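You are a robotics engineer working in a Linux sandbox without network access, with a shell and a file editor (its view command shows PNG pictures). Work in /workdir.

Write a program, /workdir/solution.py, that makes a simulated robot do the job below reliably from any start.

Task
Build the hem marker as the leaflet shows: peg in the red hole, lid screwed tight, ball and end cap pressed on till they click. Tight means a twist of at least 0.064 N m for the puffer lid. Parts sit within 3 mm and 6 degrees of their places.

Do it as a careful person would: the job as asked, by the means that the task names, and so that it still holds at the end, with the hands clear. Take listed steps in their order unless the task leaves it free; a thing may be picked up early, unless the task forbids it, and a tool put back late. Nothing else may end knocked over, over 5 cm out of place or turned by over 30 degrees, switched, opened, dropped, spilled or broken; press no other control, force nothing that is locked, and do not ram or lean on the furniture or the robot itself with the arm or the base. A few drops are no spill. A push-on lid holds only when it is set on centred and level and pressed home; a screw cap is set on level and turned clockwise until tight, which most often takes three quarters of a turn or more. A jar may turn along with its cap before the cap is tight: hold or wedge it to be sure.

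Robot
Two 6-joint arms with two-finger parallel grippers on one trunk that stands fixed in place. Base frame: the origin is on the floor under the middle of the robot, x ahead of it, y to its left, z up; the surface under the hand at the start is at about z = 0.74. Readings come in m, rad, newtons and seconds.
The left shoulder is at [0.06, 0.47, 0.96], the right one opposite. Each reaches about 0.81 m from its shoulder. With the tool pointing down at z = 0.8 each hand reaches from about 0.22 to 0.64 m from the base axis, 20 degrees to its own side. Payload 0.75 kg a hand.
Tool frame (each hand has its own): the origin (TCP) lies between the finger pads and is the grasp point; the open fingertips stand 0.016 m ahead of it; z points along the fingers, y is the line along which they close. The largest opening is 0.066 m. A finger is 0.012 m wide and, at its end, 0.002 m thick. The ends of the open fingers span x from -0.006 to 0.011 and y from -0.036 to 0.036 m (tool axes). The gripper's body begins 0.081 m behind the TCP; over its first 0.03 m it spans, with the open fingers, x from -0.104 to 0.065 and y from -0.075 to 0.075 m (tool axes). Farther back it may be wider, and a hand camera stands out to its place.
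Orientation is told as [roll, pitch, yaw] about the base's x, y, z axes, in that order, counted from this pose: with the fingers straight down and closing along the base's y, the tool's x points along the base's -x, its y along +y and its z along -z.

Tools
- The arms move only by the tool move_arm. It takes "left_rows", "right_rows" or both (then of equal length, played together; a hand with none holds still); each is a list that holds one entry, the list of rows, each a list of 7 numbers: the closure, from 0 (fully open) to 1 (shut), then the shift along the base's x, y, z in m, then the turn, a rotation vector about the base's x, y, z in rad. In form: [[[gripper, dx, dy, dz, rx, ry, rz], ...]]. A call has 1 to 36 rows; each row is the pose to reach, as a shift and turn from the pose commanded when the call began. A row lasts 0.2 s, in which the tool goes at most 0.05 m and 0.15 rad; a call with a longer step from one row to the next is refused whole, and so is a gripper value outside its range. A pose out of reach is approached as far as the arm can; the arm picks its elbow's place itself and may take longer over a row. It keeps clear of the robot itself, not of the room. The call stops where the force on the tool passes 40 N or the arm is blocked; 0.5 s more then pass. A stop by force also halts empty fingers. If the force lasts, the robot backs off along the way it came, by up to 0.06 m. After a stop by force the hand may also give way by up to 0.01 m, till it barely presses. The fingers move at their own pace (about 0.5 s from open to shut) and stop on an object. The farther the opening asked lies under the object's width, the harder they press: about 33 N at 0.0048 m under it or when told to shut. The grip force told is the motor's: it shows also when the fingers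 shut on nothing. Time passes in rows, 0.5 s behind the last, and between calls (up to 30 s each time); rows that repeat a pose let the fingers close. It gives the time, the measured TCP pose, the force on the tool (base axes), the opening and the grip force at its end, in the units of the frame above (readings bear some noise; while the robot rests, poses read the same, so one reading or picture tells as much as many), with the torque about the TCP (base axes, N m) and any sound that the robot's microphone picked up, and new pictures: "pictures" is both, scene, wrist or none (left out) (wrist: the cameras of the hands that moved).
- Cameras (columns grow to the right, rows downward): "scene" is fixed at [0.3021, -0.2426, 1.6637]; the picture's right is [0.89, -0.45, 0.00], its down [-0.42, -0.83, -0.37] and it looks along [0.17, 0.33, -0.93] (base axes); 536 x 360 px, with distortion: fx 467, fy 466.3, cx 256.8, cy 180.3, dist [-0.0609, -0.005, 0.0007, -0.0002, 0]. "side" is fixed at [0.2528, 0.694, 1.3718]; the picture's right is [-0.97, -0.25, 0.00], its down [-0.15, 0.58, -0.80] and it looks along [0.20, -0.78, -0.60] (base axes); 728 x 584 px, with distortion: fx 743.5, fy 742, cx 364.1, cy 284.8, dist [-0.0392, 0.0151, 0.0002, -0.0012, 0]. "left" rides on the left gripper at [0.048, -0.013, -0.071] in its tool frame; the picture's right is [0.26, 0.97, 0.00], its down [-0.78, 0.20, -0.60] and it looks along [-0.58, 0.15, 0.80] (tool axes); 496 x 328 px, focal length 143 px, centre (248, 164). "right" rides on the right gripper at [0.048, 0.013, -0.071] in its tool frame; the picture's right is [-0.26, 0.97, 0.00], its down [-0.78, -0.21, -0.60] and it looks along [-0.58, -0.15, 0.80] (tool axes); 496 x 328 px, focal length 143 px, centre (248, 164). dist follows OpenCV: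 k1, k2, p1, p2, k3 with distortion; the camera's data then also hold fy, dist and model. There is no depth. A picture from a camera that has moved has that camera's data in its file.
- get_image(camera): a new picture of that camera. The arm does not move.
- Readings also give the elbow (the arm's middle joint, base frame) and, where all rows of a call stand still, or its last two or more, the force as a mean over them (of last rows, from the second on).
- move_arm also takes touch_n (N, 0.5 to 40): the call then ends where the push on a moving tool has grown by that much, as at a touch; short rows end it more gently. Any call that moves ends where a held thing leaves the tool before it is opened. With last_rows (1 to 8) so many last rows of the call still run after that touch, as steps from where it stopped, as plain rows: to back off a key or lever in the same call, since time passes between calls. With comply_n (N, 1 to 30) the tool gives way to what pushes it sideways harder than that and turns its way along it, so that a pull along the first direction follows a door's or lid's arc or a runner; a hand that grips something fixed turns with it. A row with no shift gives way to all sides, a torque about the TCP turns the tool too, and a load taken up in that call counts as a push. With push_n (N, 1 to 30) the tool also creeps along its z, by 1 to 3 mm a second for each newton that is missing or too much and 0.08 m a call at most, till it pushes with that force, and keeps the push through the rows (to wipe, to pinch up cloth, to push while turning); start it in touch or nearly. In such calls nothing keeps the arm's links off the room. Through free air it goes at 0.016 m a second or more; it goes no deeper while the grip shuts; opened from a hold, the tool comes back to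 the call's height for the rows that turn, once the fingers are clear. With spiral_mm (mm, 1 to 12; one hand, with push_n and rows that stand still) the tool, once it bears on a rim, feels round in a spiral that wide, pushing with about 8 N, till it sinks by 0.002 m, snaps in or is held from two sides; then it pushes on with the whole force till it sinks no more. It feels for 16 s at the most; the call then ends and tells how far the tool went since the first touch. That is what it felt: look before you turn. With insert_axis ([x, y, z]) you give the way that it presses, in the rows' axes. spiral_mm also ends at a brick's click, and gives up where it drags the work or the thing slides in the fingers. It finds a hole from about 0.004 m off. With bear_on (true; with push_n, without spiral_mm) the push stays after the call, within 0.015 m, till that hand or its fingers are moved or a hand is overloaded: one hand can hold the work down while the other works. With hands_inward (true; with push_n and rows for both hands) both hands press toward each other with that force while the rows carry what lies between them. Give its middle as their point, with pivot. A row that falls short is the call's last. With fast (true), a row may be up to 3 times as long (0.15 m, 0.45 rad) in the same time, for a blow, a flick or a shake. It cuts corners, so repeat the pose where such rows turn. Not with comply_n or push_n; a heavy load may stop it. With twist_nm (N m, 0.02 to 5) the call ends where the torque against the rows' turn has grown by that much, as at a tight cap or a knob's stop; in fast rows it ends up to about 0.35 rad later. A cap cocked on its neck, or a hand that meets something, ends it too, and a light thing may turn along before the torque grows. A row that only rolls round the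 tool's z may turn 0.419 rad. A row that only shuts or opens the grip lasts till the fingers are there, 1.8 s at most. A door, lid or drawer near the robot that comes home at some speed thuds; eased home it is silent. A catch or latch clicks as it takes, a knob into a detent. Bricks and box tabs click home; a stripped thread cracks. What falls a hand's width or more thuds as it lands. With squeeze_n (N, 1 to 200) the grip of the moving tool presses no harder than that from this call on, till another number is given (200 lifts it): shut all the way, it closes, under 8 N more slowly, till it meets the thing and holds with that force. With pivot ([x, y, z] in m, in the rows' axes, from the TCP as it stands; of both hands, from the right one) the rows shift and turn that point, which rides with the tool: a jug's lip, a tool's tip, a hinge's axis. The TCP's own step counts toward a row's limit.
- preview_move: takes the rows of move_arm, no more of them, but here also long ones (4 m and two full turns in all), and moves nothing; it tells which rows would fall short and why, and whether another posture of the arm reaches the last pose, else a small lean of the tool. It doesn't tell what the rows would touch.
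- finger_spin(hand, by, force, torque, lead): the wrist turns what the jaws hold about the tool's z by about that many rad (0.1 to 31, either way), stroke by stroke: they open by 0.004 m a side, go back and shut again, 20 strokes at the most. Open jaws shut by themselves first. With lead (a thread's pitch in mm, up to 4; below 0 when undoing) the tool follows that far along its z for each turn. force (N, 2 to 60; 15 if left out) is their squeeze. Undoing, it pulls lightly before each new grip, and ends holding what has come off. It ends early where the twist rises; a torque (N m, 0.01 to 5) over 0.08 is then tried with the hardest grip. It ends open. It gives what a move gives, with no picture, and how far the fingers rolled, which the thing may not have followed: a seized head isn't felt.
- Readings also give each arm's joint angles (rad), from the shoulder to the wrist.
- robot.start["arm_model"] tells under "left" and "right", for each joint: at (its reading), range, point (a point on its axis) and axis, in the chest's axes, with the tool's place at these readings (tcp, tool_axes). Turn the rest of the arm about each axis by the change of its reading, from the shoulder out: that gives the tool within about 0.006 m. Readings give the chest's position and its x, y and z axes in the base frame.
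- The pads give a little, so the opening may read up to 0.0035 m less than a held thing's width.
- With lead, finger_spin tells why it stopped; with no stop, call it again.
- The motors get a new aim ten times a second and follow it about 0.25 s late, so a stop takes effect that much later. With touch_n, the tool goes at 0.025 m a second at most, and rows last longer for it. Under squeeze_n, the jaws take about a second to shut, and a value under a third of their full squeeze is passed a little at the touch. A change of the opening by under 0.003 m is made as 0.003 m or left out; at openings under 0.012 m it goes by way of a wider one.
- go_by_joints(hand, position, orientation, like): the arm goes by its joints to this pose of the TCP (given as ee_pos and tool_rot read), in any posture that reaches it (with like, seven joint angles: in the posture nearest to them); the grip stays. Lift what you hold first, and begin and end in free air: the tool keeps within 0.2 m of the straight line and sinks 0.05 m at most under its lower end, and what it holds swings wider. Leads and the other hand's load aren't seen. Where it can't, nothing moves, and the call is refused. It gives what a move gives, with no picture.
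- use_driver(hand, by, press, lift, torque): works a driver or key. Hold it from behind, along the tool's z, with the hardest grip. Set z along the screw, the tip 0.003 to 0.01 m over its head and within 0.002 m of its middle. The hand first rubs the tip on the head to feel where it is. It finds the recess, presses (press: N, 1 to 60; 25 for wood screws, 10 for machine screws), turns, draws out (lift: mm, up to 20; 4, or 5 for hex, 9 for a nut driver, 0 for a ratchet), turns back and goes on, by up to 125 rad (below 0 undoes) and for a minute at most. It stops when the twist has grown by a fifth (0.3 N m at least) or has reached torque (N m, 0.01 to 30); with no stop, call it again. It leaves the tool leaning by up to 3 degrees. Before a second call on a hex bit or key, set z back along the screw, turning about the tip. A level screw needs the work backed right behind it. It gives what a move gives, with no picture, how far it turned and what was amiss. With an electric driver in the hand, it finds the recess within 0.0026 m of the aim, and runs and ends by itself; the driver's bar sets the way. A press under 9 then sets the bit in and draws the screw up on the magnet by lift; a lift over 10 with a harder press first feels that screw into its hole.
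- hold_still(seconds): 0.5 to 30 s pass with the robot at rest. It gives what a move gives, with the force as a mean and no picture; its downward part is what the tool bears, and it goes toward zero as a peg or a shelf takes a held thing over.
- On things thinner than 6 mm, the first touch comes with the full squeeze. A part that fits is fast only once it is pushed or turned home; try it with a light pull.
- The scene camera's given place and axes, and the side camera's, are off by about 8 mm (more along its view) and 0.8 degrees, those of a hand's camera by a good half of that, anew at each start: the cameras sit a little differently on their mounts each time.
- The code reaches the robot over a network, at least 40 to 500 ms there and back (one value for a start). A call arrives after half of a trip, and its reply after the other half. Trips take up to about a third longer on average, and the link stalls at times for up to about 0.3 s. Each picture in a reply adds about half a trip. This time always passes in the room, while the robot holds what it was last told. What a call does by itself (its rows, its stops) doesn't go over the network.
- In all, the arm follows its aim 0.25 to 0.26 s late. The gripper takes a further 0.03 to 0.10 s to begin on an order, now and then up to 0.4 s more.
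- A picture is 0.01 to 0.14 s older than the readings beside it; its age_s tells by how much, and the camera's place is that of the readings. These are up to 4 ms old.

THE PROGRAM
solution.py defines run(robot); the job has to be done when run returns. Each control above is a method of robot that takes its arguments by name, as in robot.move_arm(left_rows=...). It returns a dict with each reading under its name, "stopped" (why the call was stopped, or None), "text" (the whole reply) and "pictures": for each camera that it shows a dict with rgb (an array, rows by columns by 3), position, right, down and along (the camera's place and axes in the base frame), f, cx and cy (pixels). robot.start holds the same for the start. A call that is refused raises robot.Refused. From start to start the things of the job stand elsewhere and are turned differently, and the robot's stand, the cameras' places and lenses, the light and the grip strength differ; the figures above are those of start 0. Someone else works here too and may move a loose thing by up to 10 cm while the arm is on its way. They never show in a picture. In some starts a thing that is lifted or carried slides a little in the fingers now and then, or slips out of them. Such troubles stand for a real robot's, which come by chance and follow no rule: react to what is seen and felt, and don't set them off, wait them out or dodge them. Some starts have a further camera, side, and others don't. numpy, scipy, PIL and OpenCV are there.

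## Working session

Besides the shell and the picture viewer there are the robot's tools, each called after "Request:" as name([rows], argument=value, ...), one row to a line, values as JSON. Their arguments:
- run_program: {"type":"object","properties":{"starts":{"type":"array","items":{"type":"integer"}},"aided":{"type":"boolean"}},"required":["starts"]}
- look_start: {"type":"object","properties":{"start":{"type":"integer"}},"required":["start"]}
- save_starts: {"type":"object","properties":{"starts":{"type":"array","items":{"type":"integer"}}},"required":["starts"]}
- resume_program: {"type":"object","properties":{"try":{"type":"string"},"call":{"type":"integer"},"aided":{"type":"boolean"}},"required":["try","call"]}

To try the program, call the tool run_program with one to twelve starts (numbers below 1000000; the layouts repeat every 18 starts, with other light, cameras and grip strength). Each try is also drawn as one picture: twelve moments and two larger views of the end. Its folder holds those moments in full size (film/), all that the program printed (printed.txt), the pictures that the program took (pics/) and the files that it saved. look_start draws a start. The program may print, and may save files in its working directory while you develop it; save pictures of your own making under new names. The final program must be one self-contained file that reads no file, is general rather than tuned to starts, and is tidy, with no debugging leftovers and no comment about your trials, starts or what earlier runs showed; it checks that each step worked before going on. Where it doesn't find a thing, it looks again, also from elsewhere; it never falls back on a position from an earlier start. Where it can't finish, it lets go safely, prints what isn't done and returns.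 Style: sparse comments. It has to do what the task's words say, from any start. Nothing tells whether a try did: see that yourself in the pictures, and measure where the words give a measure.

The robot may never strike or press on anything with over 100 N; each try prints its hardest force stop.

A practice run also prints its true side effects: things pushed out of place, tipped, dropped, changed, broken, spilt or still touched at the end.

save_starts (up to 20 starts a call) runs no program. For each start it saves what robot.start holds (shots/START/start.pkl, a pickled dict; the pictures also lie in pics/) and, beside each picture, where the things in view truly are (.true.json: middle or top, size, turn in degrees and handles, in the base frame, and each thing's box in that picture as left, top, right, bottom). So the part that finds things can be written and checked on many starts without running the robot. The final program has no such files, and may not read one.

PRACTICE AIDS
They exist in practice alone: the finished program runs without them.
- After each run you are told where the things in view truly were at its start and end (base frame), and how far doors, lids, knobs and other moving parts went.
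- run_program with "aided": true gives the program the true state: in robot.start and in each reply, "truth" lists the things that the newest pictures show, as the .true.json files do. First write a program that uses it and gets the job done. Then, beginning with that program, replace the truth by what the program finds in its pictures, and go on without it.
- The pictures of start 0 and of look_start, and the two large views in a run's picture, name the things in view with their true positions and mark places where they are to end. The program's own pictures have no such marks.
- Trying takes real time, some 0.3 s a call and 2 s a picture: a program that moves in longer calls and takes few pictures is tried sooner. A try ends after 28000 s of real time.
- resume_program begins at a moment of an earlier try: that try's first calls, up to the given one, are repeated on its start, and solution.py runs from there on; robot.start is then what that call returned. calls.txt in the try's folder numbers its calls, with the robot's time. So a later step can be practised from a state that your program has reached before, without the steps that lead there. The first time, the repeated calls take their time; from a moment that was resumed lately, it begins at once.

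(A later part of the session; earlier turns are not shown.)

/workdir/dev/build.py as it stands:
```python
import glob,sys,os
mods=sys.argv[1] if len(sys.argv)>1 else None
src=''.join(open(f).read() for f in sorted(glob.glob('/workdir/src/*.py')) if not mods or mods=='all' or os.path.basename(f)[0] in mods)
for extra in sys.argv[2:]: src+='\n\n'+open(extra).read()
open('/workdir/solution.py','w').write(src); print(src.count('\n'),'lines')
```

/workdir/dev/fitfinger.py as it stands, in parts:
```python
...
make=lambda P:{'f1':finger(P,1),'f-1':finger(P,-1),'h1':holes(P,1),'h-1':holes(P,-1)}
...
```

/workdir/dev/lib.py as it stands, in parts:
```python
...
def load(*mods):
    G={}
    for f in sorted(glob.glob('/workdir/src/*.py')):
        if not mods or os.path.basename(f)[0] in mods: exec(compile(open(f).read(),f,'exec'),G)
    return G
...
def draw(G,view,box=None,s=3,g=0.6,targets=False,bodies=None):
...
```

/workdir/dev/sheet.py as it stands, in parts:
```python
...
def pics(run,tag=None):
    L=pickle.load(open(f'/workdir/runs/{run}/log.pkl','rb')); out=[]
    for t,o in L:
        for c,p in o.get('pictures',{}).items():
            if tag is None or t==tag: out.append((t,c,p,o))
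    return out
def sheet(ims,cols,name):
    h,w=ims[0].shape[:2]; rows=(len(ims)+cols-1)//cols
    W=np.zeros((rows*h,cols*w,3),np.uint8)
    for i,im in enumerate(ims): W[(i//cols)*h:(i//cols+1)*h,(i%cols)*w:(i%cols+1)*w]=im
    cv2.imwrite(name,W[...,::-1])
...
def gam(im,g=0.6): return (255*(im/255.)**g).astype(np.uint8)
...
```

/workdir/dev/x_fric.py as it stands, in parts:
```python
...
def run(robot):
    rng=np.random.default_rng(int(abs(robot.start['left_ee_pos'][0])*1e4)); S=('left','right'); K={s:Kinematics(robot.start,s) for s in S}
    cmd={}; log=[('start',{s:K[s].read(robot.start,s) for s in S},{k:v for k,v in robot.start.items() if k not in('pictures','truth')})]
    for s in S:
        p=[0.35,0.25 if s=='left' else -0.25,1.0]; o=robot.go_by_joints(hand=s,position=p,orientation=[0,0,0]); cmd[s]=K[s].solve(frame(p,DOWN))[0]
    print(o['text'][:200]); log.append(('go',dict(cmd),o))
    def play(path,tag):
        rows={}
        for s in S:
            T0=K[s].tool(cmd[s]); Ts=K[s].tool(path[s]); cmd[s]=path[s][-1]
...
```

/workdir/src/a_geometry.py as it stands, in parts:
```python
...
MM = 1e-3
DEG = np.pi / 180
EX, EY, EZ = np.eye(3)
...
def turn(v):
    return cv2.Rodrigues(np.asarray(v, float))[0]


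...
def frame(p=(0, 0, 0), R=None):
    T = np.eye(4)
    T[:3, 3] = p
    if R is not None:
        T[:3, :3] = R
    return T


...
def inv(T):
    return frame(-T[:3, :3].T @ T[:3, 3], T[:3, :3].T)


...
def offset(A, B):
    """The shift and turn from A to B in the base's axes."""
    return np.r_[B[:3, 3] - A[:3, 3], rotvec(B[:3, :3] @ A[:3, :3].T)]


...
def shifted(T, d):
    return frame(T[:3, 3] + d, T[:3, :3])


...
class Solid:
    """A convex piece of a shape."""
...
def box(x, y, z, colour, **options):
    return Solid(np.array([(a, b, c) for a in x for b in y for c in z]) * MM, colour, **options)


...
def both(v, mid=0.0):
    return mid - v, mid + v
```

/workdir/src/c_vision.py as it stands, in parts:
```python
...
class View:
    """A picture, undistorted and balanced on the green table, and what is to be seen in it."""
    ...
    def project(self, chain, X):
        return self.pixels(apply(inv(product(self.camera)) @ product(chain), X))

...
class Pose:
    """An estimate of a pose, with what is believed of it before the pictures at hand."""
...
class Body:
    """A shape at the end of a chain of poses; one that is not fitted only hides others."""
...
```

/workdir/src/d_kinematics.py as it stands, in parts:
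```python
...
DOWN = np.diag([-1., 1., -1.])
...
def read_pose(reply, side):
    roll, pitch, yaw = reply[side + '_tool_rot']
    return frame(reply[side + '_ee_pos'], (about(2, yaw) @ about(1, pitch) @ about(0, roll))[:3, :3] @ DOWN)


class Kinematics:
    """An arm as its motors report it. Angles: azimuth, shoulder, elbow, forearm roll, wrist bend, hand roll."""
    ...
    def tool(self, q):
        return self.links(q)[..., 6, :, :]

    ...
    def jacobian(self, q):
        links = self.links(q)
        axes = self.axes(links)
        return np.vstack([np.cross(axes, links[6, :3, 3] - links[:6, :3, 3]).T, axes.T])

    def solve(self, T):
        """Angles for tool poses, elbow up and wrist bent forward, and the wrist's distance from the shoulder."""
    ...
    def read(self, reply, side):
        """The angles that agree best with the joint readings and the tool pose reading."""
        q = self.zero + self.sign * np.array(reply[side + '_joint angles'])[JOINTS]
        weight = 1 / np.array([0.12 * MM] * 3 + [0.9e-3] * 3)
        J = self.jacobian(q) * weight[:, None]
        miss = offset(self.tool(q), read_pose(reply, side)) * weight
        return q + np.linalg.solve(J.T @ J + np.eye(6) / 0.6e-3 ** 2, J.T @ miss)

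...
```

```bash
cd /workdir/dev; cat > t.py <<'E'
from lib import *
L=pickle.load(open('/workdir/runs/009_start1/log.pkl','rb')); q=np.array([o['left_joint angles'] for t,o in L])[:,[0,1,3,4,5,6]]; q=np.round((q-q[22])/0.001534).astype(int)
for i in list(range(0,14))+list(range(31,len(L))): print(L[i][0],*q[i],' ',np.array(L[i][1]['left_wrist_force']),np.array(L[i][1]['left_wrist_torque']))
E
python3 t.py
```

```text
B 0 1 -1 1 2 1   [-4.8  3.  -0.8] [-0.08 -0.02 -0.02]
A 16 -24 14 10 -17 -20   [ 3.7 -3.8 -1.1] [ 0.01 -0.02  0.04]
B 1 0 -1 1 1 1   [-5.5  3.6  0.1] [-0.05 -0.02  0.01]
A 16 -24 12 10 -15 -18   [ 4.7 -2.7 -0.6] [0.06 0.04 0.04]
B 0 0 -1 2 1 0   [-3.   2.2  0.3] [ 0.01  0.04 -0.01]
A 15 -24 10 12 -14 -22   [ 6.  -2.4 -0.5] [0.06 0.05 0.04]
B 0 1 -3 1 3 0   [-3.9  2.1  0. ] [ 0.03  0.06 -0.03]
A 15 -22 10 11 -12 -21   [ 4.9 -4.  -0.4] [0.03 0.   0.05]
B 0 1 -3 0 2 1   [-4.2  3.3 -0.9] [-0.06 -0.04 -0.03]
A 16 -25 14 12 -14 -22   [ 3.5 -3.4 -0.4] [0.   0.   0.03]
B 0 1 -2 1 1 0   [-3.5  4.2 -0.3] [-0.02  0.01 -0.02]
A 16 -24 14 9 -16 -20   [ 2.8 -3.  -0.1] [ 0.03 -0.05  0.01]
B 1 3 -1 0 -1 1   [-4.6  3.5 -0.6] [-0.08 -0.03 -0.07]
A 15 -25 14 12 -15 -20   [ 4.  -3.7 -0.5] [0.06 0.06 0.01]
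tiny -1 1 -2 0 0 1   [-2.5  1.5 -0.4] [-0.04 -0.01 -0.02]
tiny -1 1 -3 0 0 1   [-3.   1.4  0.1] [-0.02 -0.04 -0.03]
0.01 -1 1 -3 0 0 1   [-2.6  2.1 -0.2] [-0.03 -0.01 -0.04]
0.01 -1 3 -5 -4 5 5   [-4.2  3.8 -0.9] [-0.06 -0.02 -0.04]
0.01 -1 3 -5 -4 5 5   [-3.8  2.8 -0.5] [-0.05 -0.02 -0.07]
0.01 -1 3 -5 -4 5 6   [-4.8  3.1 -0.5] [-0.04 -0.06 -0.06]
0.01 -1 5 -6 -4 5 6   [-3.5  2.7 -0.1] [-0.02  0.01 -0.03]
0.01 -1 5 -6 -4 5 6   [-3.4  3.4 -0.2] [ 0.    0.04 -0.04]
0.01 -1 5 -6 -4 5 6   [-3.2  3.  -0.2] [-0.02  0.01 -0.05]
0.01 -1 5 -6 -4 5 6   [-4.1  2.6 -0.3] [-0.03 -0.04  0.  ]
0.01 -1 5 -7 -4 5 6   [-2.9  1.7 -0.6] [-0.05 -0.01 -0.02]
0.01 -1 5 -7 -4 5 6   [-3.   2.5 -0.4] [ 0.    0.02 -0.01]
0.05 -1 9 -9 -6 8 7   [-4.4  3.1  0.1] [-0.06 -0.04 -0.04]
0.05 -3 9 -9 -6 8 8   [-2.5  1.2  0.3] [0.04 0.05 0.  ]
0.05 -3 12 -11 -7 11 9   [-3.6  1.6  0.5] [ 0.05  0.01 -0.04]
0.05 -5 12 -12 -8 9 11   [-3.2  2.3 -0.2] [ 0.02  0.11 -0.04]
0.05 -5 14 -12 -8 8 11   [-3.   1.1  0.6] [0.06 0.05 0.02]
0.05 -6 17 -14 -10 12 12   [-5.3  2.7 -0.3] [-0.09 -0.04 -0.01]
0.05 -7 20 -14 -10 10 16   [-3.9  2.2 -0.1] [ 0.11  0.   -0.09]
0.05 -7 25 -22 -13 17 17   [-3.6  1.6  0.2] [-0.04  0.   -0.03]
0.05 -9 27 -22 -13 17 17   [-4.6  2.6  0.5] [-0.02  0.04  0.01]
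0.05 -11 29 -22 -14 17 20   [-3.8  2.8  0.2] [-0.02  0.07 -0.03]
zero -11 29 -23 -14 17 20   [-4.   2.7 -0.6] [ 0.03  0.02 -0.05]
zero -11 31 -23 -14 17 20   [-3.2  3.   0. ] [ 0.02  0.08 -0.04]
zero -11 31 -23 -14 17 20   [-4.2  2.5 -0.1] [ 0.    0.   -0.02]
zero -11 31 -23 -14 17 20   [-3.6  2.9 -0.4] [ 0.    0.05 -0.03]
zero -11 31 -23 -14 17 20   [-2.8  3.6  0.3] [-0.03  0.02 -0.01]
zero -11 31 -23 -14 17 20   [-2.6  3.  -0.4] [0.02 0.04 0.  ]
touch -11 31 -23 -14 16 20   [-3.2  2.1  0.7] [ 0.04  0.02 -0.06]
touch -11 34 -27 -15 20 27   [-3.4  2.7 -0.6] [0.04 0.02 0.07]
touch -12 34 -27 -15 19 25   [-3.3  1.7  0.7] [0.01 0.08 0.  ]
touch -15 38 -27 -15 18 25   [-5.6  3.4  0.6] [-0.03  0.    0.  ]
touch -15 41 -33 -16 25 27   [-5.   2.7 -0.1] [-0.05 -0.04 -0.06]
touch -15 42 -33 -16 25 27   [-4.2  2.5  0.1] [ 0.02  0.03 -0.02]
touch -17 44 -34 -18 25 28   [-4.6  2.8  0.5] [-0.05 -0.03  0.  ]
touch -17 46 -37 -18 25 29   [-3.7  2.6  0.9] [ 0.01  0.02 -0.02]
```

```bash
cd /workdir; cat > dev/x_rep.py <<'E'
import pickle
def run(robot):
    np.set_printoptions(suppress=True, precision=2, linewidth=180)
    s='left'; K=Kinematics(robot.start,s); p=np.array([0.45,0.15,0.95]); r=np.array([-0.3,-0.3,0])
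    o=robot.go_by_joints(hand=s,position=list(p),orientation=list(r)); T0=read_pose(o,s); q0=K.read(o,s); log=[]
    def rec(tag,o): log.append((tag,offset(T0,read_pose(o,s))*1e3,(K.read(o,s)-q0)*1e3,o))
    def mv(tag,d,n=1,hold=1,**k):
        t=np.arange(1,n+1)/n; t=np.r_[t,np.ones(hold)]
        rec(tag,robot.move_arm(left_rows=[[[0.]+list(map(float,np.array(d)*x*1e-3)) for x in t]],**k))
    def go(tag,d):
        d=np.array(d)*1e-3; rec(tag,robot.go_by_joints(hand=s,position=list(p+d[:3]),orientation=list(r+d[3:])))
    D=np.array([15,12,-20,40,40,60.]); Z=np.array([0,0,-22,0,0,0.])
    for i in range(7): go('goB',D); go('goA',0*D)
    go('x',D)
    for i in range(12): go('goinc',D*(1.015+0.015*i))
    go('x',0*D)
    for i in range(7): mv('linB',D,4); mv('linA',-D,4)
    for i in range(7): mv('oneB',D,1); mv('oneA',-D,1)
    for i in range(7): mv('zB',Z,4); mv('zA',-Z,4)
    mv('x',Z,4)
    for i in range(14): mv('zinc',Z*0.015)
    pickle.dump(log,open('log.pkl','wb'))
    for t in dict.fromkeys(l[0] for l in log):
        X=np.array([np.r_[l[1],l[2]] for l in log if l[0]==t])
        if 'inc' in t: print(t); print((X-X[0]).round(1))
        else: print(t,X.mean(0)[:3],X.std(0))
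    print([l[3]['clock'] for l in log[10:20]])
E
python3 dev/build.py ad dev/x_rep.py
```

```text
290 lines
```

Request:
run_program(starts=[1])

```text
start 1: the program ran to its end; ended at 96 s after 86 calls; force stops 0; side effects: none; picture: runs/010_start1/film.png
truly, at the start (base frame, m): marker foot middle [0.484, 0.044, 0.76], turned -60.0 degrees; marker rule middle [0.324, 0.097, 0.76], turned -180.0 degrees; height peg middle [0.393, 0.273, 0.761], turned 26.0 degrees; marker slider middle [0.469, 0.192, 0.761], turned -35.0 degrees; chalk puffer middle [0.421, -0.132, 0.762], turned 152.0 degrees; chalk cartridge middle [0.505, -0.085, 0.762], turned 79.0 degrees; puffer lid middle [0.514, -0.217, 0.754], turned -175.0 degrees; puffer ball middle [0.444, -0.213, 0.759], turned 160.0 degrees; end cap middle [0.355, -0.109, 0.748], turned -77.0 degrees; rule rest middle [0.324, 0.101, 0.747], turned -90.0 degrees; hem marker leaflet middle [0.67, 0.027, 0.873], turned -90.0 degrees; neck ruff middle [0.295, -0.395, 0.745], turned 90.0 degrees; largest tulle tier middle [0.48, -0.41, 0.796], turned 90.0 degrees
truly, at the end (base frame, m): marker foot middle [0.484, 0.044, 0.76], turned -60.0 degrees; marker rule middle [0.324, 0.097, 0.76], turned -180.0 degrees; height peg middle [0.393, 0.273, 0.761], turned 26.0 degrees; marker slider middle [0.469, 0.192, 0.761], turned -35.0 degrees; chalk puffer middle [0.421, -0.132, 0.762], turned 152.0 degrees; chalk cartridge middle [0.505, -0.085, 0.762], turned 79.0 degrees; puffer lid middle [0.514, -0.217, 0.754], turned -175.0 degrees; puffer ball middle [0.444, -0.213, 0.759], turned 160.0 degrees; end cap middle [0.355, -0.109, 0.748], turned -77.0 degrees; rule rest middle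 [0.324, 0.101, 0.747], turned -90.0 degrees; hem marker leaflet middle [0.67, 0.027, 0.873], turned -90.0 degrees; neck ruff middle [0.295, -0.395, 0.745], turned 90.0 degrees; largest tulle tier middle [0.48, -0.41, 0.796], turned 90.0 degrees
x [ 5.23  5.43 -7.87] [ 4.44  5.93  6.09 16.45 21.72 27.45 12.77 16.49 23.52  9.08 36.94 20.89]
goinc
[[ 0.   0.   0.   0.   0.   0.   0.   0.   0.   0.   0.   0. ]
 [ 0.1  0.  -0.3  0.   0.   0.   0.1  0.5 -0.   0.  -0.3  0. ]
 [ 0.2 -0.1 -0.3  0.   0.   0.   0.1  0.7 -0.2  0.  -0.4  0. ]
 [ 0.3 -0.4 -0.6  0.   0.   0.  -0.2  2.4 -1.8 -0.1 -0.1 -0. ]
 [ 0.7 -0.2 -0.6  0.   0.   0.   0.4  2.6 -2.1  0.1 -0.3  0.1]
 [ 0.8 -0.1 -1.   0.9  0.1  2.3  0.7  3.5 -2.3  0.2 -0.4 -0.4]
 [ 1.3  0.4 -2.1  7.6  5.2  1.9  1.   8.8 -8.4  3.8  8.2 -3.6]
 [ 1.4  0.4 -2.1  7.6  5.2  1.9  1.1  8.9 -8.5  3.8  8.1 -3.6]
 [ 1.5  0.4 -2.5  7.6  5.2  3.9  1.3 10.  -9.3  3.6  8.3 -4.1]
 [ 1.7  0.4 -2.5  7.6  5.2  3.9  1.6 10.2 -9.6  3.5  8.2 -4. ]
 [ 2.   0.7 -2.8  7.6  5.2  3.9  2.2 10.8 -9.2  3.7  6.7 -3.8]
 [ 2.1  0.7 -2.8  7.6  5.2  3.9  2.3 10.9 -9.3  3.8  6.6 -3.8]]
linB [ 11.61  13.63 -14.23] [0.51 0.69 0.5  1.14 1.87 0.98 1.73 1.24 2.93 2.71 2.06 2.66]
linA [ 2.27  2.13 -0.23] [0.6  0.41 0.48 2.26 2.06 1.96 1.37 2.11 3.36 2.86 2.26 1.28]
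oneB [ 12.97  13.74 -13.69] [0.82 0.56 0.5  1.34 1.15 1.52 1.97 2.06 3.11 2.42 2.4  3.92]
oneA [2.8  1.41 0.54] [0.65 0.73 0.68 0.8  2.38 1.67 1.84 3.15 3.08 2.72 2.69 4.07]
zB [  1.43   0.9  -10.5 ] [0.38 0.41 0.26 0.01 0.93 0.7  0.24 1.36 2.58 0.56 1.03 1.19]
zA [-2.53  3.06 -5.  ] [0.37 0.29 0.61 0.89 0.7  0.95 0.24 1.57 1.93 0.86 1.71 1.07]
zinc
[[  0.    0.    0.    0.    0.    0.    0.    0.    0.    0.    0.    0. ]
 [ -0.7   0.3  -0.9   1.    2.    0.3  -0.2  -0.6   4.1  -0.9  -2.2   0. ]
 [ -0.8   0.3  -1.1   1.    2.    0.3  -0.3   0.1   3.9  -1.   -2.1   0. ]
 [ -0.8   0.4  -1.3   1.    2.    0.3  -0.1   0.4   4.   -0.9  -2.2   0.1]
 [ -0.6   0.5  -1.7   1.    3.    0.3   0.2   1.1   4.   -1.   -2.3   0.1]
 [ -0.7   0.5  -2.7   2.9   3.    0.9   0.    2.9   4.6  -0.7  -3.8   0. ]
 [ -0.7   0.5  -2.9   2.9   3.    0.9   0.    2.8   5.5  -0.7  -4.5   0.1]
 [ -0.7   0.2  -3.8   1.    3.    0.3  -0.4   4.4   6.2  -1.2  -7.4   0.1]
 [ -0.8   0.3  -4.    1.    3.    0.3  -0.3   4.5   6.5  -1.1  -7.4   0.1]
 [ -0.5   0.3  -4.5   1.    1.    0.3  -0.2   4.8   8.4  -0.8 -11.5   0.3]
 [ -0.6   0.4  -4.7   1.    3.    0.3  -0.1   5.1   8.6  -1.1 -11.1   0.2]
 [ -0.7   0.4  -4.9   1.    3.    0.3  -0.2   5.8   8.4  -1.1 -11.1   0.2]
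 [ -0.9   0.5  -5.    1.    3.    0.3  -0.3   5.5   9.2  -1.1 -11.2   0.2]
 [ -1.    0.5  -5.2   2.9   3.    0.9  -0.4   5.7   9.4  -0.9 -11.    0.1]]
[10.8, 11.7, 12.5, 13.3, 14.1, 14.9, 15.6, 16.4, 17.1, 17.9]
```

```bash
cd /workdir; head -18 runs/010_start1/printed.txt
```

```text
goB [ 11.63  13.79 -13.59] [0.31 0.18 0.27 1.68 1.42 2.47 1.6  0.82 1.34 3.82 1.18 5.09]
goA [2.47 1.71 0.26] [0.38 0.25 0.23 2.66 1.5  2.47 1.51 0.67 1.3  3.56 2.77 4.62]
x [ 5.23  5.43 -7.87] [ 4.44  5.93  6.09 16.45 21.72 27.45 12.77 16.49 23.52  9.08 36.94 20.89]
goinc
[[ 0.   0.   0.   0.   0.   0.   0.   0.   0.   0.   0.   0. ]
 [ 0.1  0.  -0.3  0.   0.   0.   0.1  0.5 -0.   0.  -0.3  0. ]
 [ 0.2 -0.1 -0.3  0.   0.   0.   0.1  0.7 -0.2  0.  -0.4  0. ]
 [ 0.3 -0.4 -0.6  0.   0.   0.  -0.2  2.4 -1.8 -0.1 -0.1 -0. ]
 [ 0.7 -0.2 -0.6  0.   0.   0.   0.4  2.6 -2.1  0.1 -0.3  0.1]
 [ 0.8 -0.1 -1.   0.9  0.1  2.3  0.7  3.5 -2.3  0.2 -0.4 -0.4]
 [ 1.3  0.4 -2.1  7.6  5.2  1.9  1.   8.8 -8.4  3.8  8.2 -3.6]
 [ 1.4  0.4 -2.1  7.6  5.2  1.9  1.1  8.9 -8.5  3.8  8.1 -3.6]
 [ 1.5  0.4 -2.5  7.6  5.2  3.9  1.3 10.  -9.3  3.6  8.3 -4.1]
 [ 1.7  0.4 -2.5  7.6  5.2  3.9  1.6 10.2 -9.6  3.5  8.2 -4. ]
 [ 2.   0.7 -2.8  7.6  5.2  3.9  2.2 10.8 -9.2  3.7  6.7 -3.8]
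 [ 2.1  0.7 -2.8  7.6  5.2  3.9  2.3 10.9 -9.3  3.8  6.6 -3.8]]
linB [ 11.61  13.63 -14.23] [0.51 0.69 0.5  1.14 1.87 0.98 1.73 1.24 2.93 2.71 2.06 2.66]
linA [ 2.27  2.13 -0.23] [0.6  0.41 0.48 2.26 2.06 1.96 1.37 2.11 3.36 2.86 2.26 1.28]
```

```bash
cd /workdir; cat > dev/x_servo.py <<'E'
import pickle
SAG=np.array([0,-2.7,-2.5,-6,-6.5,0])*1e-3
class Servo:
    def __init__(s,K,o,side,aim):
        s.K,s.side,s.aim=K,side,aim; s.q=K.read(o,side); s.c=np.zeros(6); s.w=np.zeros(6); s.last=np.zeros(6)
    def edges(s,q):
        g=s.K.load(q); mid=SAG*g+s.c; band=np.array([5,1.5+1.4*abs(g[1]),6.5,2.4,1.3,5])*1e-3+s.w
        return mid-band,mid+band
    def aims(s,qs):
        out=[]; q=s.q; aim=s.aim
        for k,n in enumerate(qs):
            lo,hi=s.edges(n); d=n-q; mv=np.abs(d)>2e-4
            aim=np.where(mv,n+np.where(d>0,hi,lo),np.clip(aim,q+lo,q+hi))
            if k==0: out.append(aim-np.where(mv,d,0))
            q=np.where(mv,n,q); out.append(aim)
        return np.array(out)
    def shift(s,p,n=2):
        lo,hi=s.edges(s.q); T0=s.K.tool(s.aim); Ji=np.linalg.inv(s.K.jacobian(s.aim))[:,:3]; J=s.K.jacobian(s.q)[:3]; want=p-s.K.tool(s.q)[:3,3]; x=want.copy()
        for i in range(200):
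            a=s.aim+Ji@x; x=x+0.7*(want-J@(np.clip(s.q,a-hi,a-lo)-s.q))
        return np.array([s.K.solve(shifted(T0,x*t))[0] for t in np.arange(1,n+1)/n])
    def rows(s,aims):
        T0=s.K.tool(s.aim); s.aim=aims[-1]
        return [[[0.]+list(map(float,offset(T0,T))) for T in s.K.tool(aims)]]
    def update(s,o):
        q=s.K.read(o,s.side); lo,hi=s.edges(q); e=s.aim-q; d=q-s.q; want=np.clip(s.q,s.aim-hi,s.aim-lo)-s.q
        way=np.where(np.abs(want)>2e-4,np.sign(want),np.where(np.abs(d)>1.5e-3,np.sign(d),0)); r=np.where(way>0,e-hi,np.where(way<0,e-lo,0))
        turned=way*s.last<0; s.w+=0.2*way*r*turned; s.c+=np.where(turned,0.6,0.75)*r; s.last=np.where(way!=0,way,s.last); s.q=q
def run(robot):
    np.set_printoptions(suppress=True, precision=2, linewidth=180)
    rng=np.random.default_rng(int(abs(robot.start['left_ee_pos'][0])*1e4)); S=('left','right'); K={s:Kinematics(robot.start,s) for s in S}; V={}; log=[]
    for s in S:
        p=[0.35,0.25 if s=='left' else -0.25,1.0]; o=robot.go_by_joints(hand=s,position=p,orientation=[0,0,0]); V[s]=Servo(K[s],o,s,K[s].solve(frame(p,DOWN))[0])
    def play(aims,tag,goal=None):
        n=max(len(a) for a in aims.values())+1
        o=robot.move_arm(**{s+'_rows':V[s].rows(np.vstack([a]+[a[-1]]*(n-len(a)))) for s,a in aims.items()})
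        for s in S:
            V[s].update(o)
            if goal: log.append((tag,s,offset(goal[s],K[s].tool(V[s].q))*1e3,V[s].c*1e3,V[s].w*1e3))
    def to(goal,tag,n=3,mode={}):
        t=np.arange(1,n+1)/n; t=t*t*(3-2*t)
        play({s:V[s].shift(goal[s][:3,3]) if mode.get(s) else V[s].aims(V[s].q+np.outer(t,K[s].solve(goal[s])[0]-V[s].q)) for s in S},tag,goal)
    for k in range(8):
        goal={}
        for s in S:
            sg=1 if s=='left' else -1
            while 1:
                p=[rng.uniform(0.42,0.6),sg*rng.uniform(0.14,0.2),rng.uniform(0.88,0.94)]
                T=frame(p,turn(rng.normal(0,0.25,3)*[1,1,0]+[-0.3*sg,-0.3,0])@turn([0,0,rng.uniform(-1,1)])@DOWN); q,r=K[s].solve(T)
                if 0.48<r<0.57 and 0.35<q[4]<1.9 and abs(q[3])<1.0 and T[2,2]<-0.75: break
            goal[s]=T
        up=lambda h:{s:shifted(goal[s],EZ*h*MM) for s in S}
        to(up(25),'big',30); to(up(10),'near',4)
        mode={s:(k+i)%2 for i,s in enumerate(S)}
        for j,h in enumerate((7,5,3.5,2,0.5,-1,-4,-10)):
            if j==2: goal={s:shifted(goal[s],rng.normal(0,0.7*MM,3)*[1,1,0]) for s in S}
            to(up(h),f'{j}',2,mode)
            for i in(1,2): log[-i]=(log[-i][0]+'AB'[mode[log[-i][1]]],)+log[-i][1:]
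    pickle.dump(log,open('log.pkl','wb'))
E
python3 dev/build.py ad dev/x_servo.py; cat > dev/servo.py <<'E'
from lib import *
log=sum((pickle.load(open(f'/workdir/runs/{r}/log.pkl','rb')) for r in sys.argv[1:]),[])
for t in sorted(set(l[0] for l in log),key=lambda t:t[::-1]):
    X=np.array([l[2] for l in log if l[0]==t]); print(t,len(X),'rms',np.sqrt((X**2).mean(0)),'max',np.abs(X).max(0)[:3],'mean',X.mean(0)[:3])
for l in log[-2:]: print(l[3],l[4])
E
```

```text
322 lines
```

Request:
run_program(starts=[1,4])

```text
start 1: the program ran to its end; ended at 160 s after 82 calls; force stops 0; side effects: none; picture: runs/011_start1/film.png
truly, at the start (base frame, m): marker foot middle [0.484, 0.044, 0.76], turned -60.0 degrees; marker rule middle [0.324, 0.097, 0.76], turned -180.0 degrees; height peg middle [0.393, 0.273, 0.761], turned 26.0 degrees; marker slider middle [0.469, 0.192, 0.761], turned -35.0 degrees; chalk puffer middle [0.421, -0.132, 0.762], turned 152.0 degrees; chalk cartridge middle [0.505, -0.085, 0.762], turned 79.0 degrees; puffer lid middle [0.514, -0.217, 0.754], turned -175.0 degrees; puffer ball middle [0.444, -0.213, 0.759], turned 160.0 degrees; end cap middle [0.355, -0.109, 0.748], turned -77.0 degrees; rule rest middle [0.324, 0.101, 0.747], turned -90.0 degrees; hem marker leaflet middle [0.67, 0.027, 0.873], turned -90.0 degrees; neck ruff middle [0.295, -0.395, 0.745], turned 90.0 degrees; largest tulle tier middle [0.48, -0.41, 0.796], turned 90.0 degrees
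truly, at the end (base frame, m): marker foot middle [0.484, 0.044, 0.76], turned -60.0 degrees; marker rule middle [0.324, 0.097, 0.76], turned -180.0 degrees; height peg middle [0.393, 0.273, 0.761], turned 26.0 degrees; marker slider middle [0.469, 0.192, 0.761], turned -35.0 degrees; chalk puffer middle [0.421, -0.132, 0.762], turned 152.0 degrees; chalk cartridge middle [0.505, -0.085, 0.762], turned 79.0 degrees; puffer lid middle [0.514, -0.217, 0.754], turned -175.0 degrees; puffer ball middle [0.444, -0.213, 0.759], turned 160.0 degrees; end cap middle [0.355, -0.109, 0.748], turned -77.0 degrees; hem marker leaflet middle [0.67, 0.027, 0.873], turned -90.0 degrees; largest tulle tier middle [0.48, -0.41, 0.796], turned 90.0 degrees; rule rest middle [0.324, 0.101, 0.747], turned -90.0 degrees; door lever middle [0.822, 0.511, 1.021], turned to -0.0 degrees (shut 0.0, open 40.0); neck ruff middle [0.295, -0.395, 0.745], turned 90.0 degrees
truly, parts that move: door lever turns from 0 (shut) to 40 (open) degrees: -0 at the start, -0 to -0 on the way, -0 at the end

start 4: the program ran to its end; ended at 177 s after 82 calls; force stops 0; side effects: none; picture: runs/011_start4/film.png
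truly, at the start (base frame, m): marker foot middle [0.48, 0.117, 0.76], turned 10.0 degrees; marker rule middle [0.363, -0.016, 0.76], turned -180.0 degrees; height peg middle [0.531, 0.224, 0.761], turned 34.0 degrees; marker slider middle [0.387, 0.247, 0.761], turned 163.0 degrees; chalk puffer middle [0.487, -0.183, 0.762], turned 120.0 degrees; chalk cartridge middle [0.452, -0.094, 0.762], turned 157.0 degrees; puffer lid middle [0.508, -0.106, 0.754], turned 177.0 degrees; puffer ball middle [0.501, -0.001, 0.759], turned 59.0 degrees; end cap middle [0.376, 0.169, 0.748], turned 27.0 degrees; rule rest middle [0.363, -0.012, 0.747], turned -90.0 degrees; neck ruff middle [0.295, -0.395, 0.745], turned 90.0 degrees; largest tulle tier middle [0.48, -0.41, 0.796], turned 90.0 degrees; hem marker leaflet middle [0.67, 0.032, 0.873], turned -89.0 degrees
truly, at the end (base frame, m): marker foot middle [0.48, 0.117, 0.76], turned 10.0 degrees; marker rule middle [0.363, -0.016, 0.76], turned -180.0 degrees; height peg middle [0.531, 0.224, 0.761], turned 34.0 degrees; marker slider middle [0.387, 0.247, 0.761], turned 163.0 degrees; chalk puffer middle [0.487, -0.183, 0.762], turned 120.0 degrees; chalk cartridge middle [0.452, -0.094, 0.762], turned 157.0 degrees; puffer lid middle [0.508, -0.106, 0.754], turned 177.0 degrees; puffer ball middle [0.501, -0.001, 0.759], turned 59.0 degrees; end cap middle [0.376, 0.169, 0.748], turned 27.0 degrees; hem marker leaflet middle [0.67, 0.032, 0.873], turned -89.0 degrees; largest tulle tier middle [0.48, -0.41, 0.796], turned 90.0 degrees; rule rest middle [0.363, -0.012, 0.747], turned -90.0 degrees; neck ruff middle [0.295, -0.395, 0.745], turned 90.0 degrees; door lever middle [0.822, 0.511, 1.021], turned to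 -0.0 degrees (shut 0.0, open 40.0); large tulle tier middle [0.49, -0.595, 0.786], turned 90.0 degrees
truly, parts that move: door lever turns from 0 (shut) to 40 (open) degrees: -0 at the start, -0 to -0 on the way, -0 at the end
```

```bash
cd /workdir/dev; python3 servo.py 011_start1 011_start4
```

```text
0A 16 rms [0.75 0.42 1.55 2.36 4.02 2.08] max [1.42 0.83 3.65] mean [-0.05  0.13 -0.79]
1A 16 rms [0.52 0.66 1.02 2.38 2.78 3.24] max [1.51 1.49 2.95] mean [-0.01  0.01  0.12]
2A 16 rms [0.63 0.66 1.17 2.82 3.67 3.29] max [1.24 1.82 2.36] mean [ 0.26 -0.13  0.4 ]
3A 16 rms [0.61 0.67 1.01 1.94 2.44 3.03] max [1.14 1.34 2.28] mean [-0.2   0.1  -0.43]
4A 16 rms [0.79 0.56 1.28 2.83 4.15 3.02] max [1.85 1.12 1.89] mean [-0.55 -0.17 -0.54]
5A 16 rms [0.81 0.56 1.01 2.47 4.08 3.12] max [1.63 1.33 2.36] mean [ 0.05 -0.1  -0.29]
6A 16 rms [0.8  0.63 1.21 2.98 3.7  2.81] max [1.52 1.38 2.56] mean [0.36 0.19 0.66]
7A 16 rms [0.59 0.52 1.13 2.9  3.5  3.02] max [1.29 0.82 2.43] mean [0.11 0.03 0.13]
0B 16 rms [0.49 0.51 0.72 2.69 3.75 6.92] max [1.45 1.33 1.45] mean [-0.17  0.02 -0.11]
1B 16 rms [0.41 0.47 0.67 3.41 4.46 6.33] max [0.85 0.77 1.8 ] mean [ 0.06  0.01 -0.06]
2B 16 rms [0.39 0.53 0.96 5.44 4.62 5.77] max [0.75 0.96 1.71] mean [-0.05  0.02 -0.01]
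3B 16 rms [0.52 0.48 0.71 6.88 6.25 6.13] max [1.02 0.88 1.63] mean [ 0.27 -0.04  0.23]
4B 16 rms [0.49 0.52 0.87 6.78 6.59 6.66] max [0.89 1.36 1.69] mean [ 0.06  0.14 -0.21]
5B 16 rms [0.56 0.49 0.77 6.96 7.35 7.22] max [1.57 1.14 1.34] mean [-0.15 -0.1  -0.13]
6B 16 rms [0.6  0.47 0.84 5.12 5.68 7.59] max [1.56 0.81 1.89] mean [0.08 0.19 0.19]
7B 16 rms [0.6  0.52 0.97 4.25 4.72 6.96] max [1.22 1.3  2.1 ] mean [ 0.07 -0.21  0.17]
big 32 rms [0.79 0.78 1.71 4.37 4.75 3.57] max [1.95 2.36 4.93] mean [-0.13 -0.19  0.19]
near 32 rms [0.53 0.66 1.17 2.85 2.87 3.  ] max [1.25 1.55 2.64] mean [0.14 0.01 0.31]
[-0.6   0.95 -4.67  2.57  2.2  -1.96] [ 1.18 -0.56  0.31 -0.49  0.24 -0.85]
[ 0.52 -2.    3.42  1.31 -0.22 -2.  ] [-0.05  1.5  -0.35 -0.74  0.71 -0.88]
```

```bash
cd /workdir/dev
cat > t.py <<'E'
from lib import *
ims=[]
for run in('006_start5','006_start6'):
    for t,c,p,o in pics(run,'other'):
        im=gam(p['rgb'],0.45)
        if c=='side': im=im[:400,100:700]
        else: im=im[::-1,::-1]
        if c!='left': ims.append(cv2.resize(im,(744,492),interpolation=cv2.INTER_CUBIC))
sheet(ims[:4]+ims[5:6]+ims[7:],2,'/workdir/v/a.png')
E
python3 t.py
```

```text
(no output)
```

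View /workdir/v/a.png

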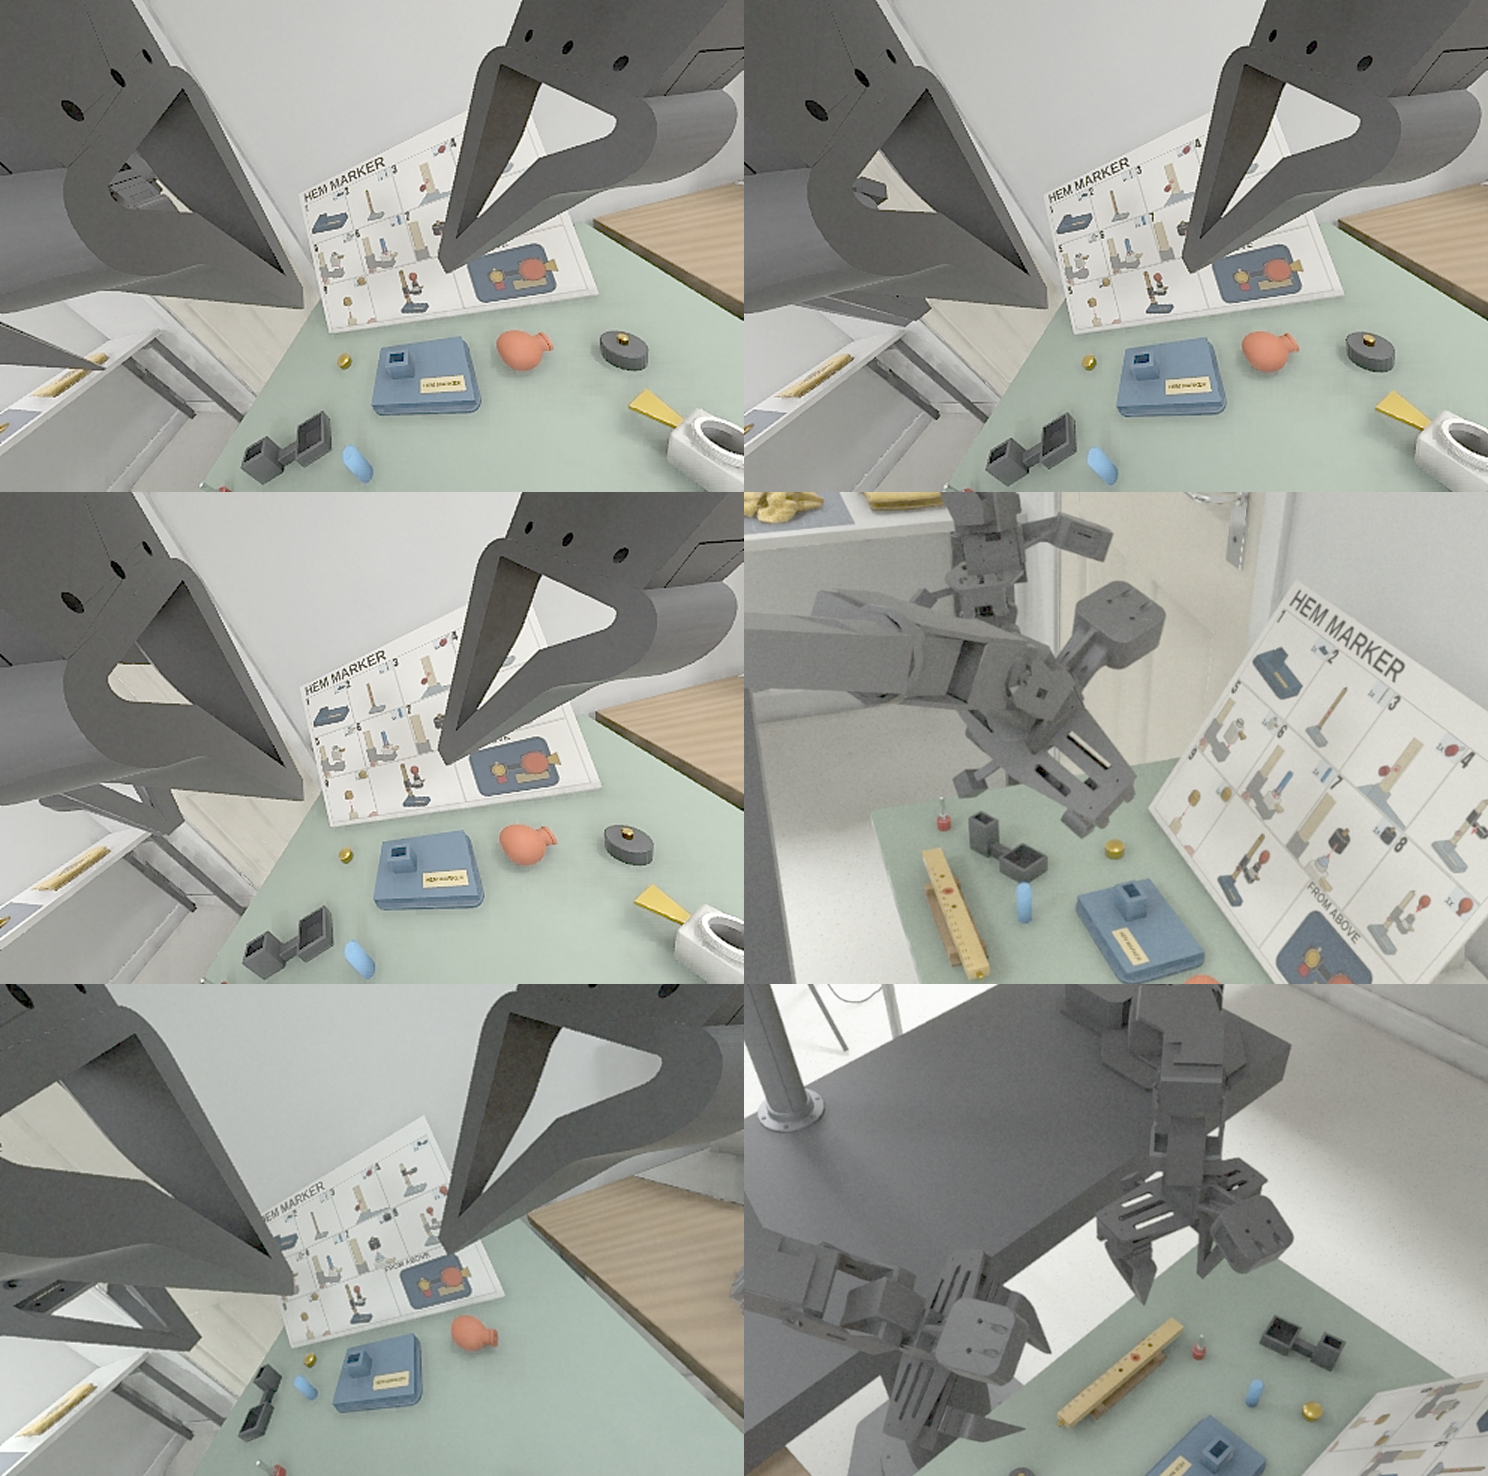

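```bash
cd /workdir/dev; cat > hull.py <<'E'
from lib import *
import fitfinger as FF
G=load('a','c','d'); globals().update({k:v for k,v in G.items() if k[0]!='_'})
PF=pickle.load(open('finger.pkl','rb')); SF=FF.make(PF)
def hull(pts): return Solid(np.array(pts)*MM,'black',creases=False)
def shape(s):
    return [hull([(x,y*w,z) for x in(-20,20) for y in(-1,1) for w,z in((75,-81),(75,-100),(36,-135))]), box(both(24),both(30),(-165,-110),'black',creases=False),
      box(both(28),both(28),(-225,-160),'black',creases=False),
      hull([(x,y,z) for y in(-25,25) for x,z in((-104,-97),(-62,-79),(-50,-110),(-92,-128))]), hull([(x,y,z) for y in(-14,14) for x,z in((-70,-100),(-20,-120),(-20,-145),(-70,-122))]),
      box((43,65),both(11,-14*s),(-90,-66),'black',creases=False), hull([(x,y-14*s*(x>30),z) for y in(-4,4) for x,z in((50,-76),(50,-86),(18,-90),(18,-100))])]
ims=[]
for i in range(18):
  d=pickle.load(open(f'/workdir/shots/{i}/start.pkl','rb')); v=View(d['pictures']['side'])
  for h,s in(('left',1),('right',-1)):
    T=read_pose(d,h); u=v.project([T],np.array([-0.02,0,-0.09])); r=0.17*v.f[0]/np.linalg.norm(T[:3,3]-v.told[:3,3])
    if (u<r*0.55).any() or (u>v.size-r*0.55).any(): continue
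    H=Pose(T,8*MM,3*DEG); w=d[h+'_width']
    v.bodies=[Body('h',shape(s),[H])]+[Body('f',SF[f'f{k}'],[H,frame([0,k*w/2,0])]) for k in(1,-1)]
    fit([v],[H],slides=(16,8),snaps=(5,3))
    ims.append(cv2.resize(draw(G,v,(u[0]-r,u[1]-r,u[0]+r,u[1]+r),s=400/2/r*1.0001,g=0.45),(400,400)))
sheet(ims[:12],4,'/workdir/v/a.png')
E
python3 hull.py
```

```text
(no output)
```

View /workdir/v/a.png

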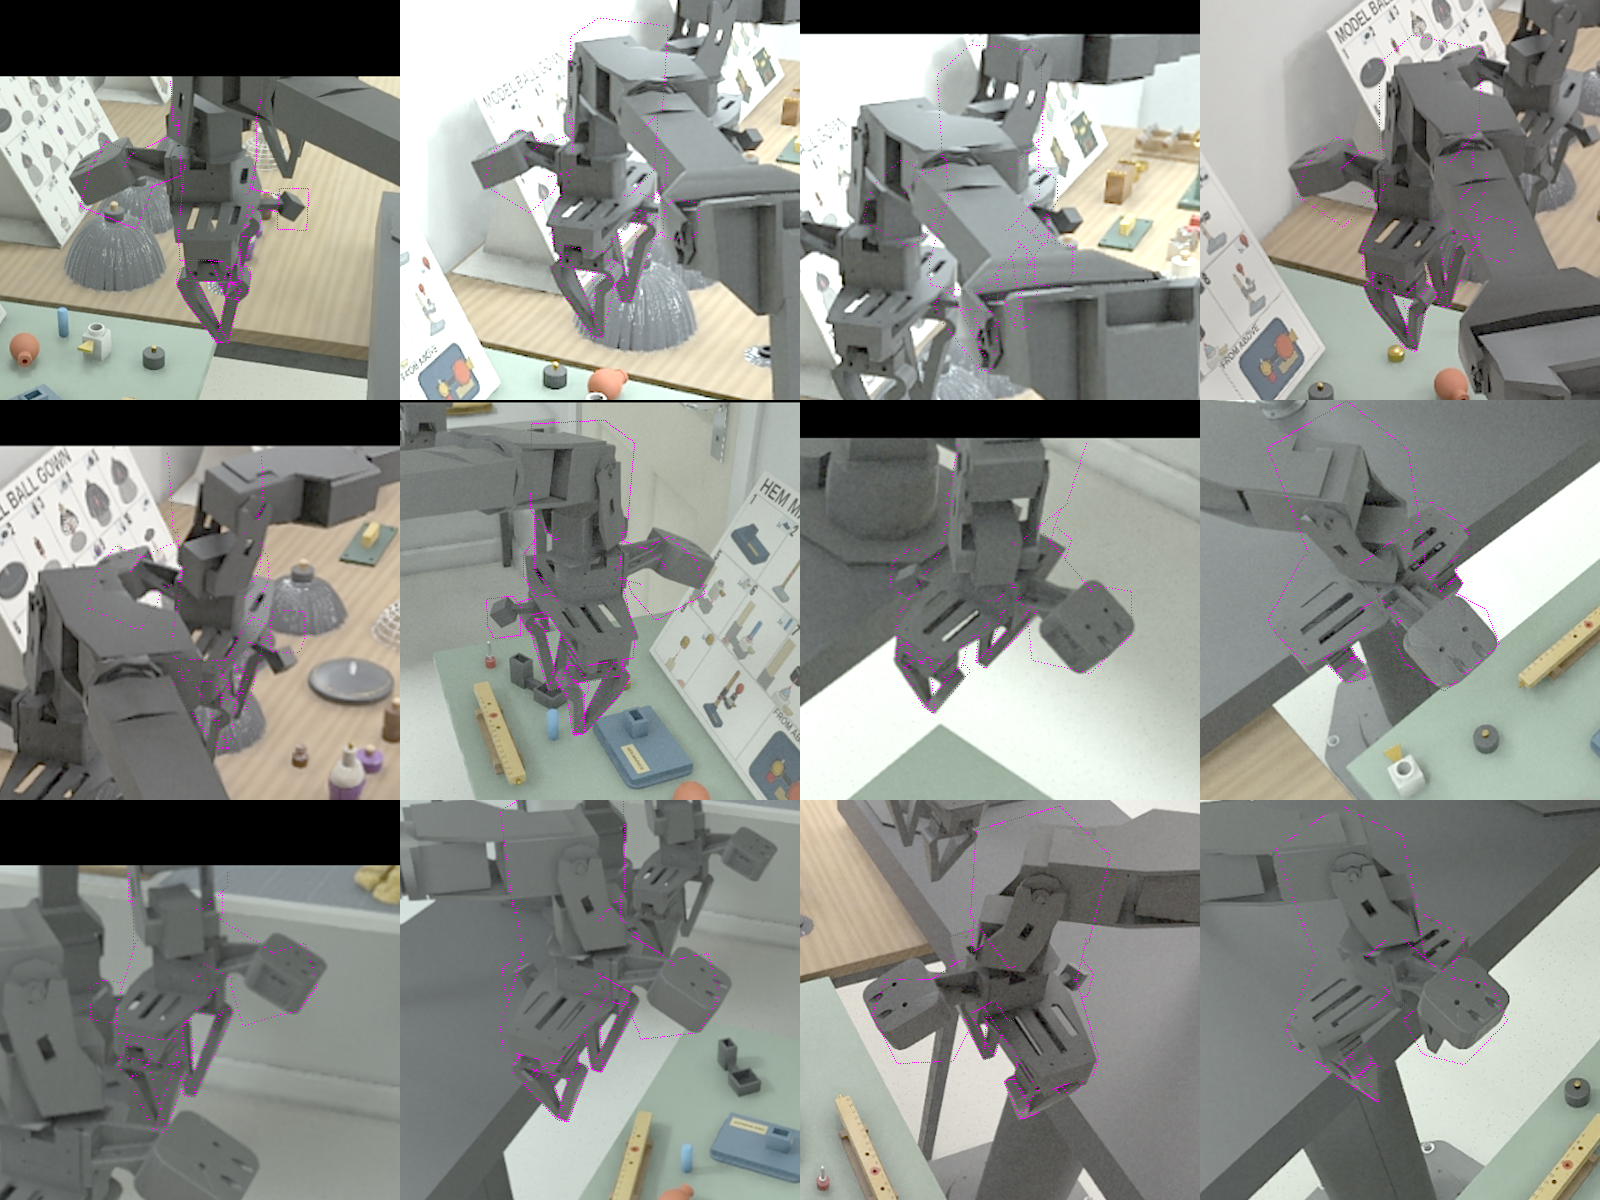

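```bash
cd /workdir/dev; cat > t.py <<'E'
from lib import *
import fitparts as F
ims=[]
for c,tag,o,Tr,Tt,Q,run in pickle.load(open('hands.pkl','rb')):
    if run!='005_start5' or c not in('left','right'): continue
    p=o['pictures'][c]
    if tag=='marker rule' and len(ims)<6: ims.append(gam(cv2.resize(p['rgb'][::-1,::-1][64:,50:446],(792,528),interpolation=cv2.INTER_CUBIC),0.7))
sheet([ims[0],ims[1],ims[3],ims[4]],2,'/workdir/v/a.png')
E
python3 t.py
```

```text
(no output)
```

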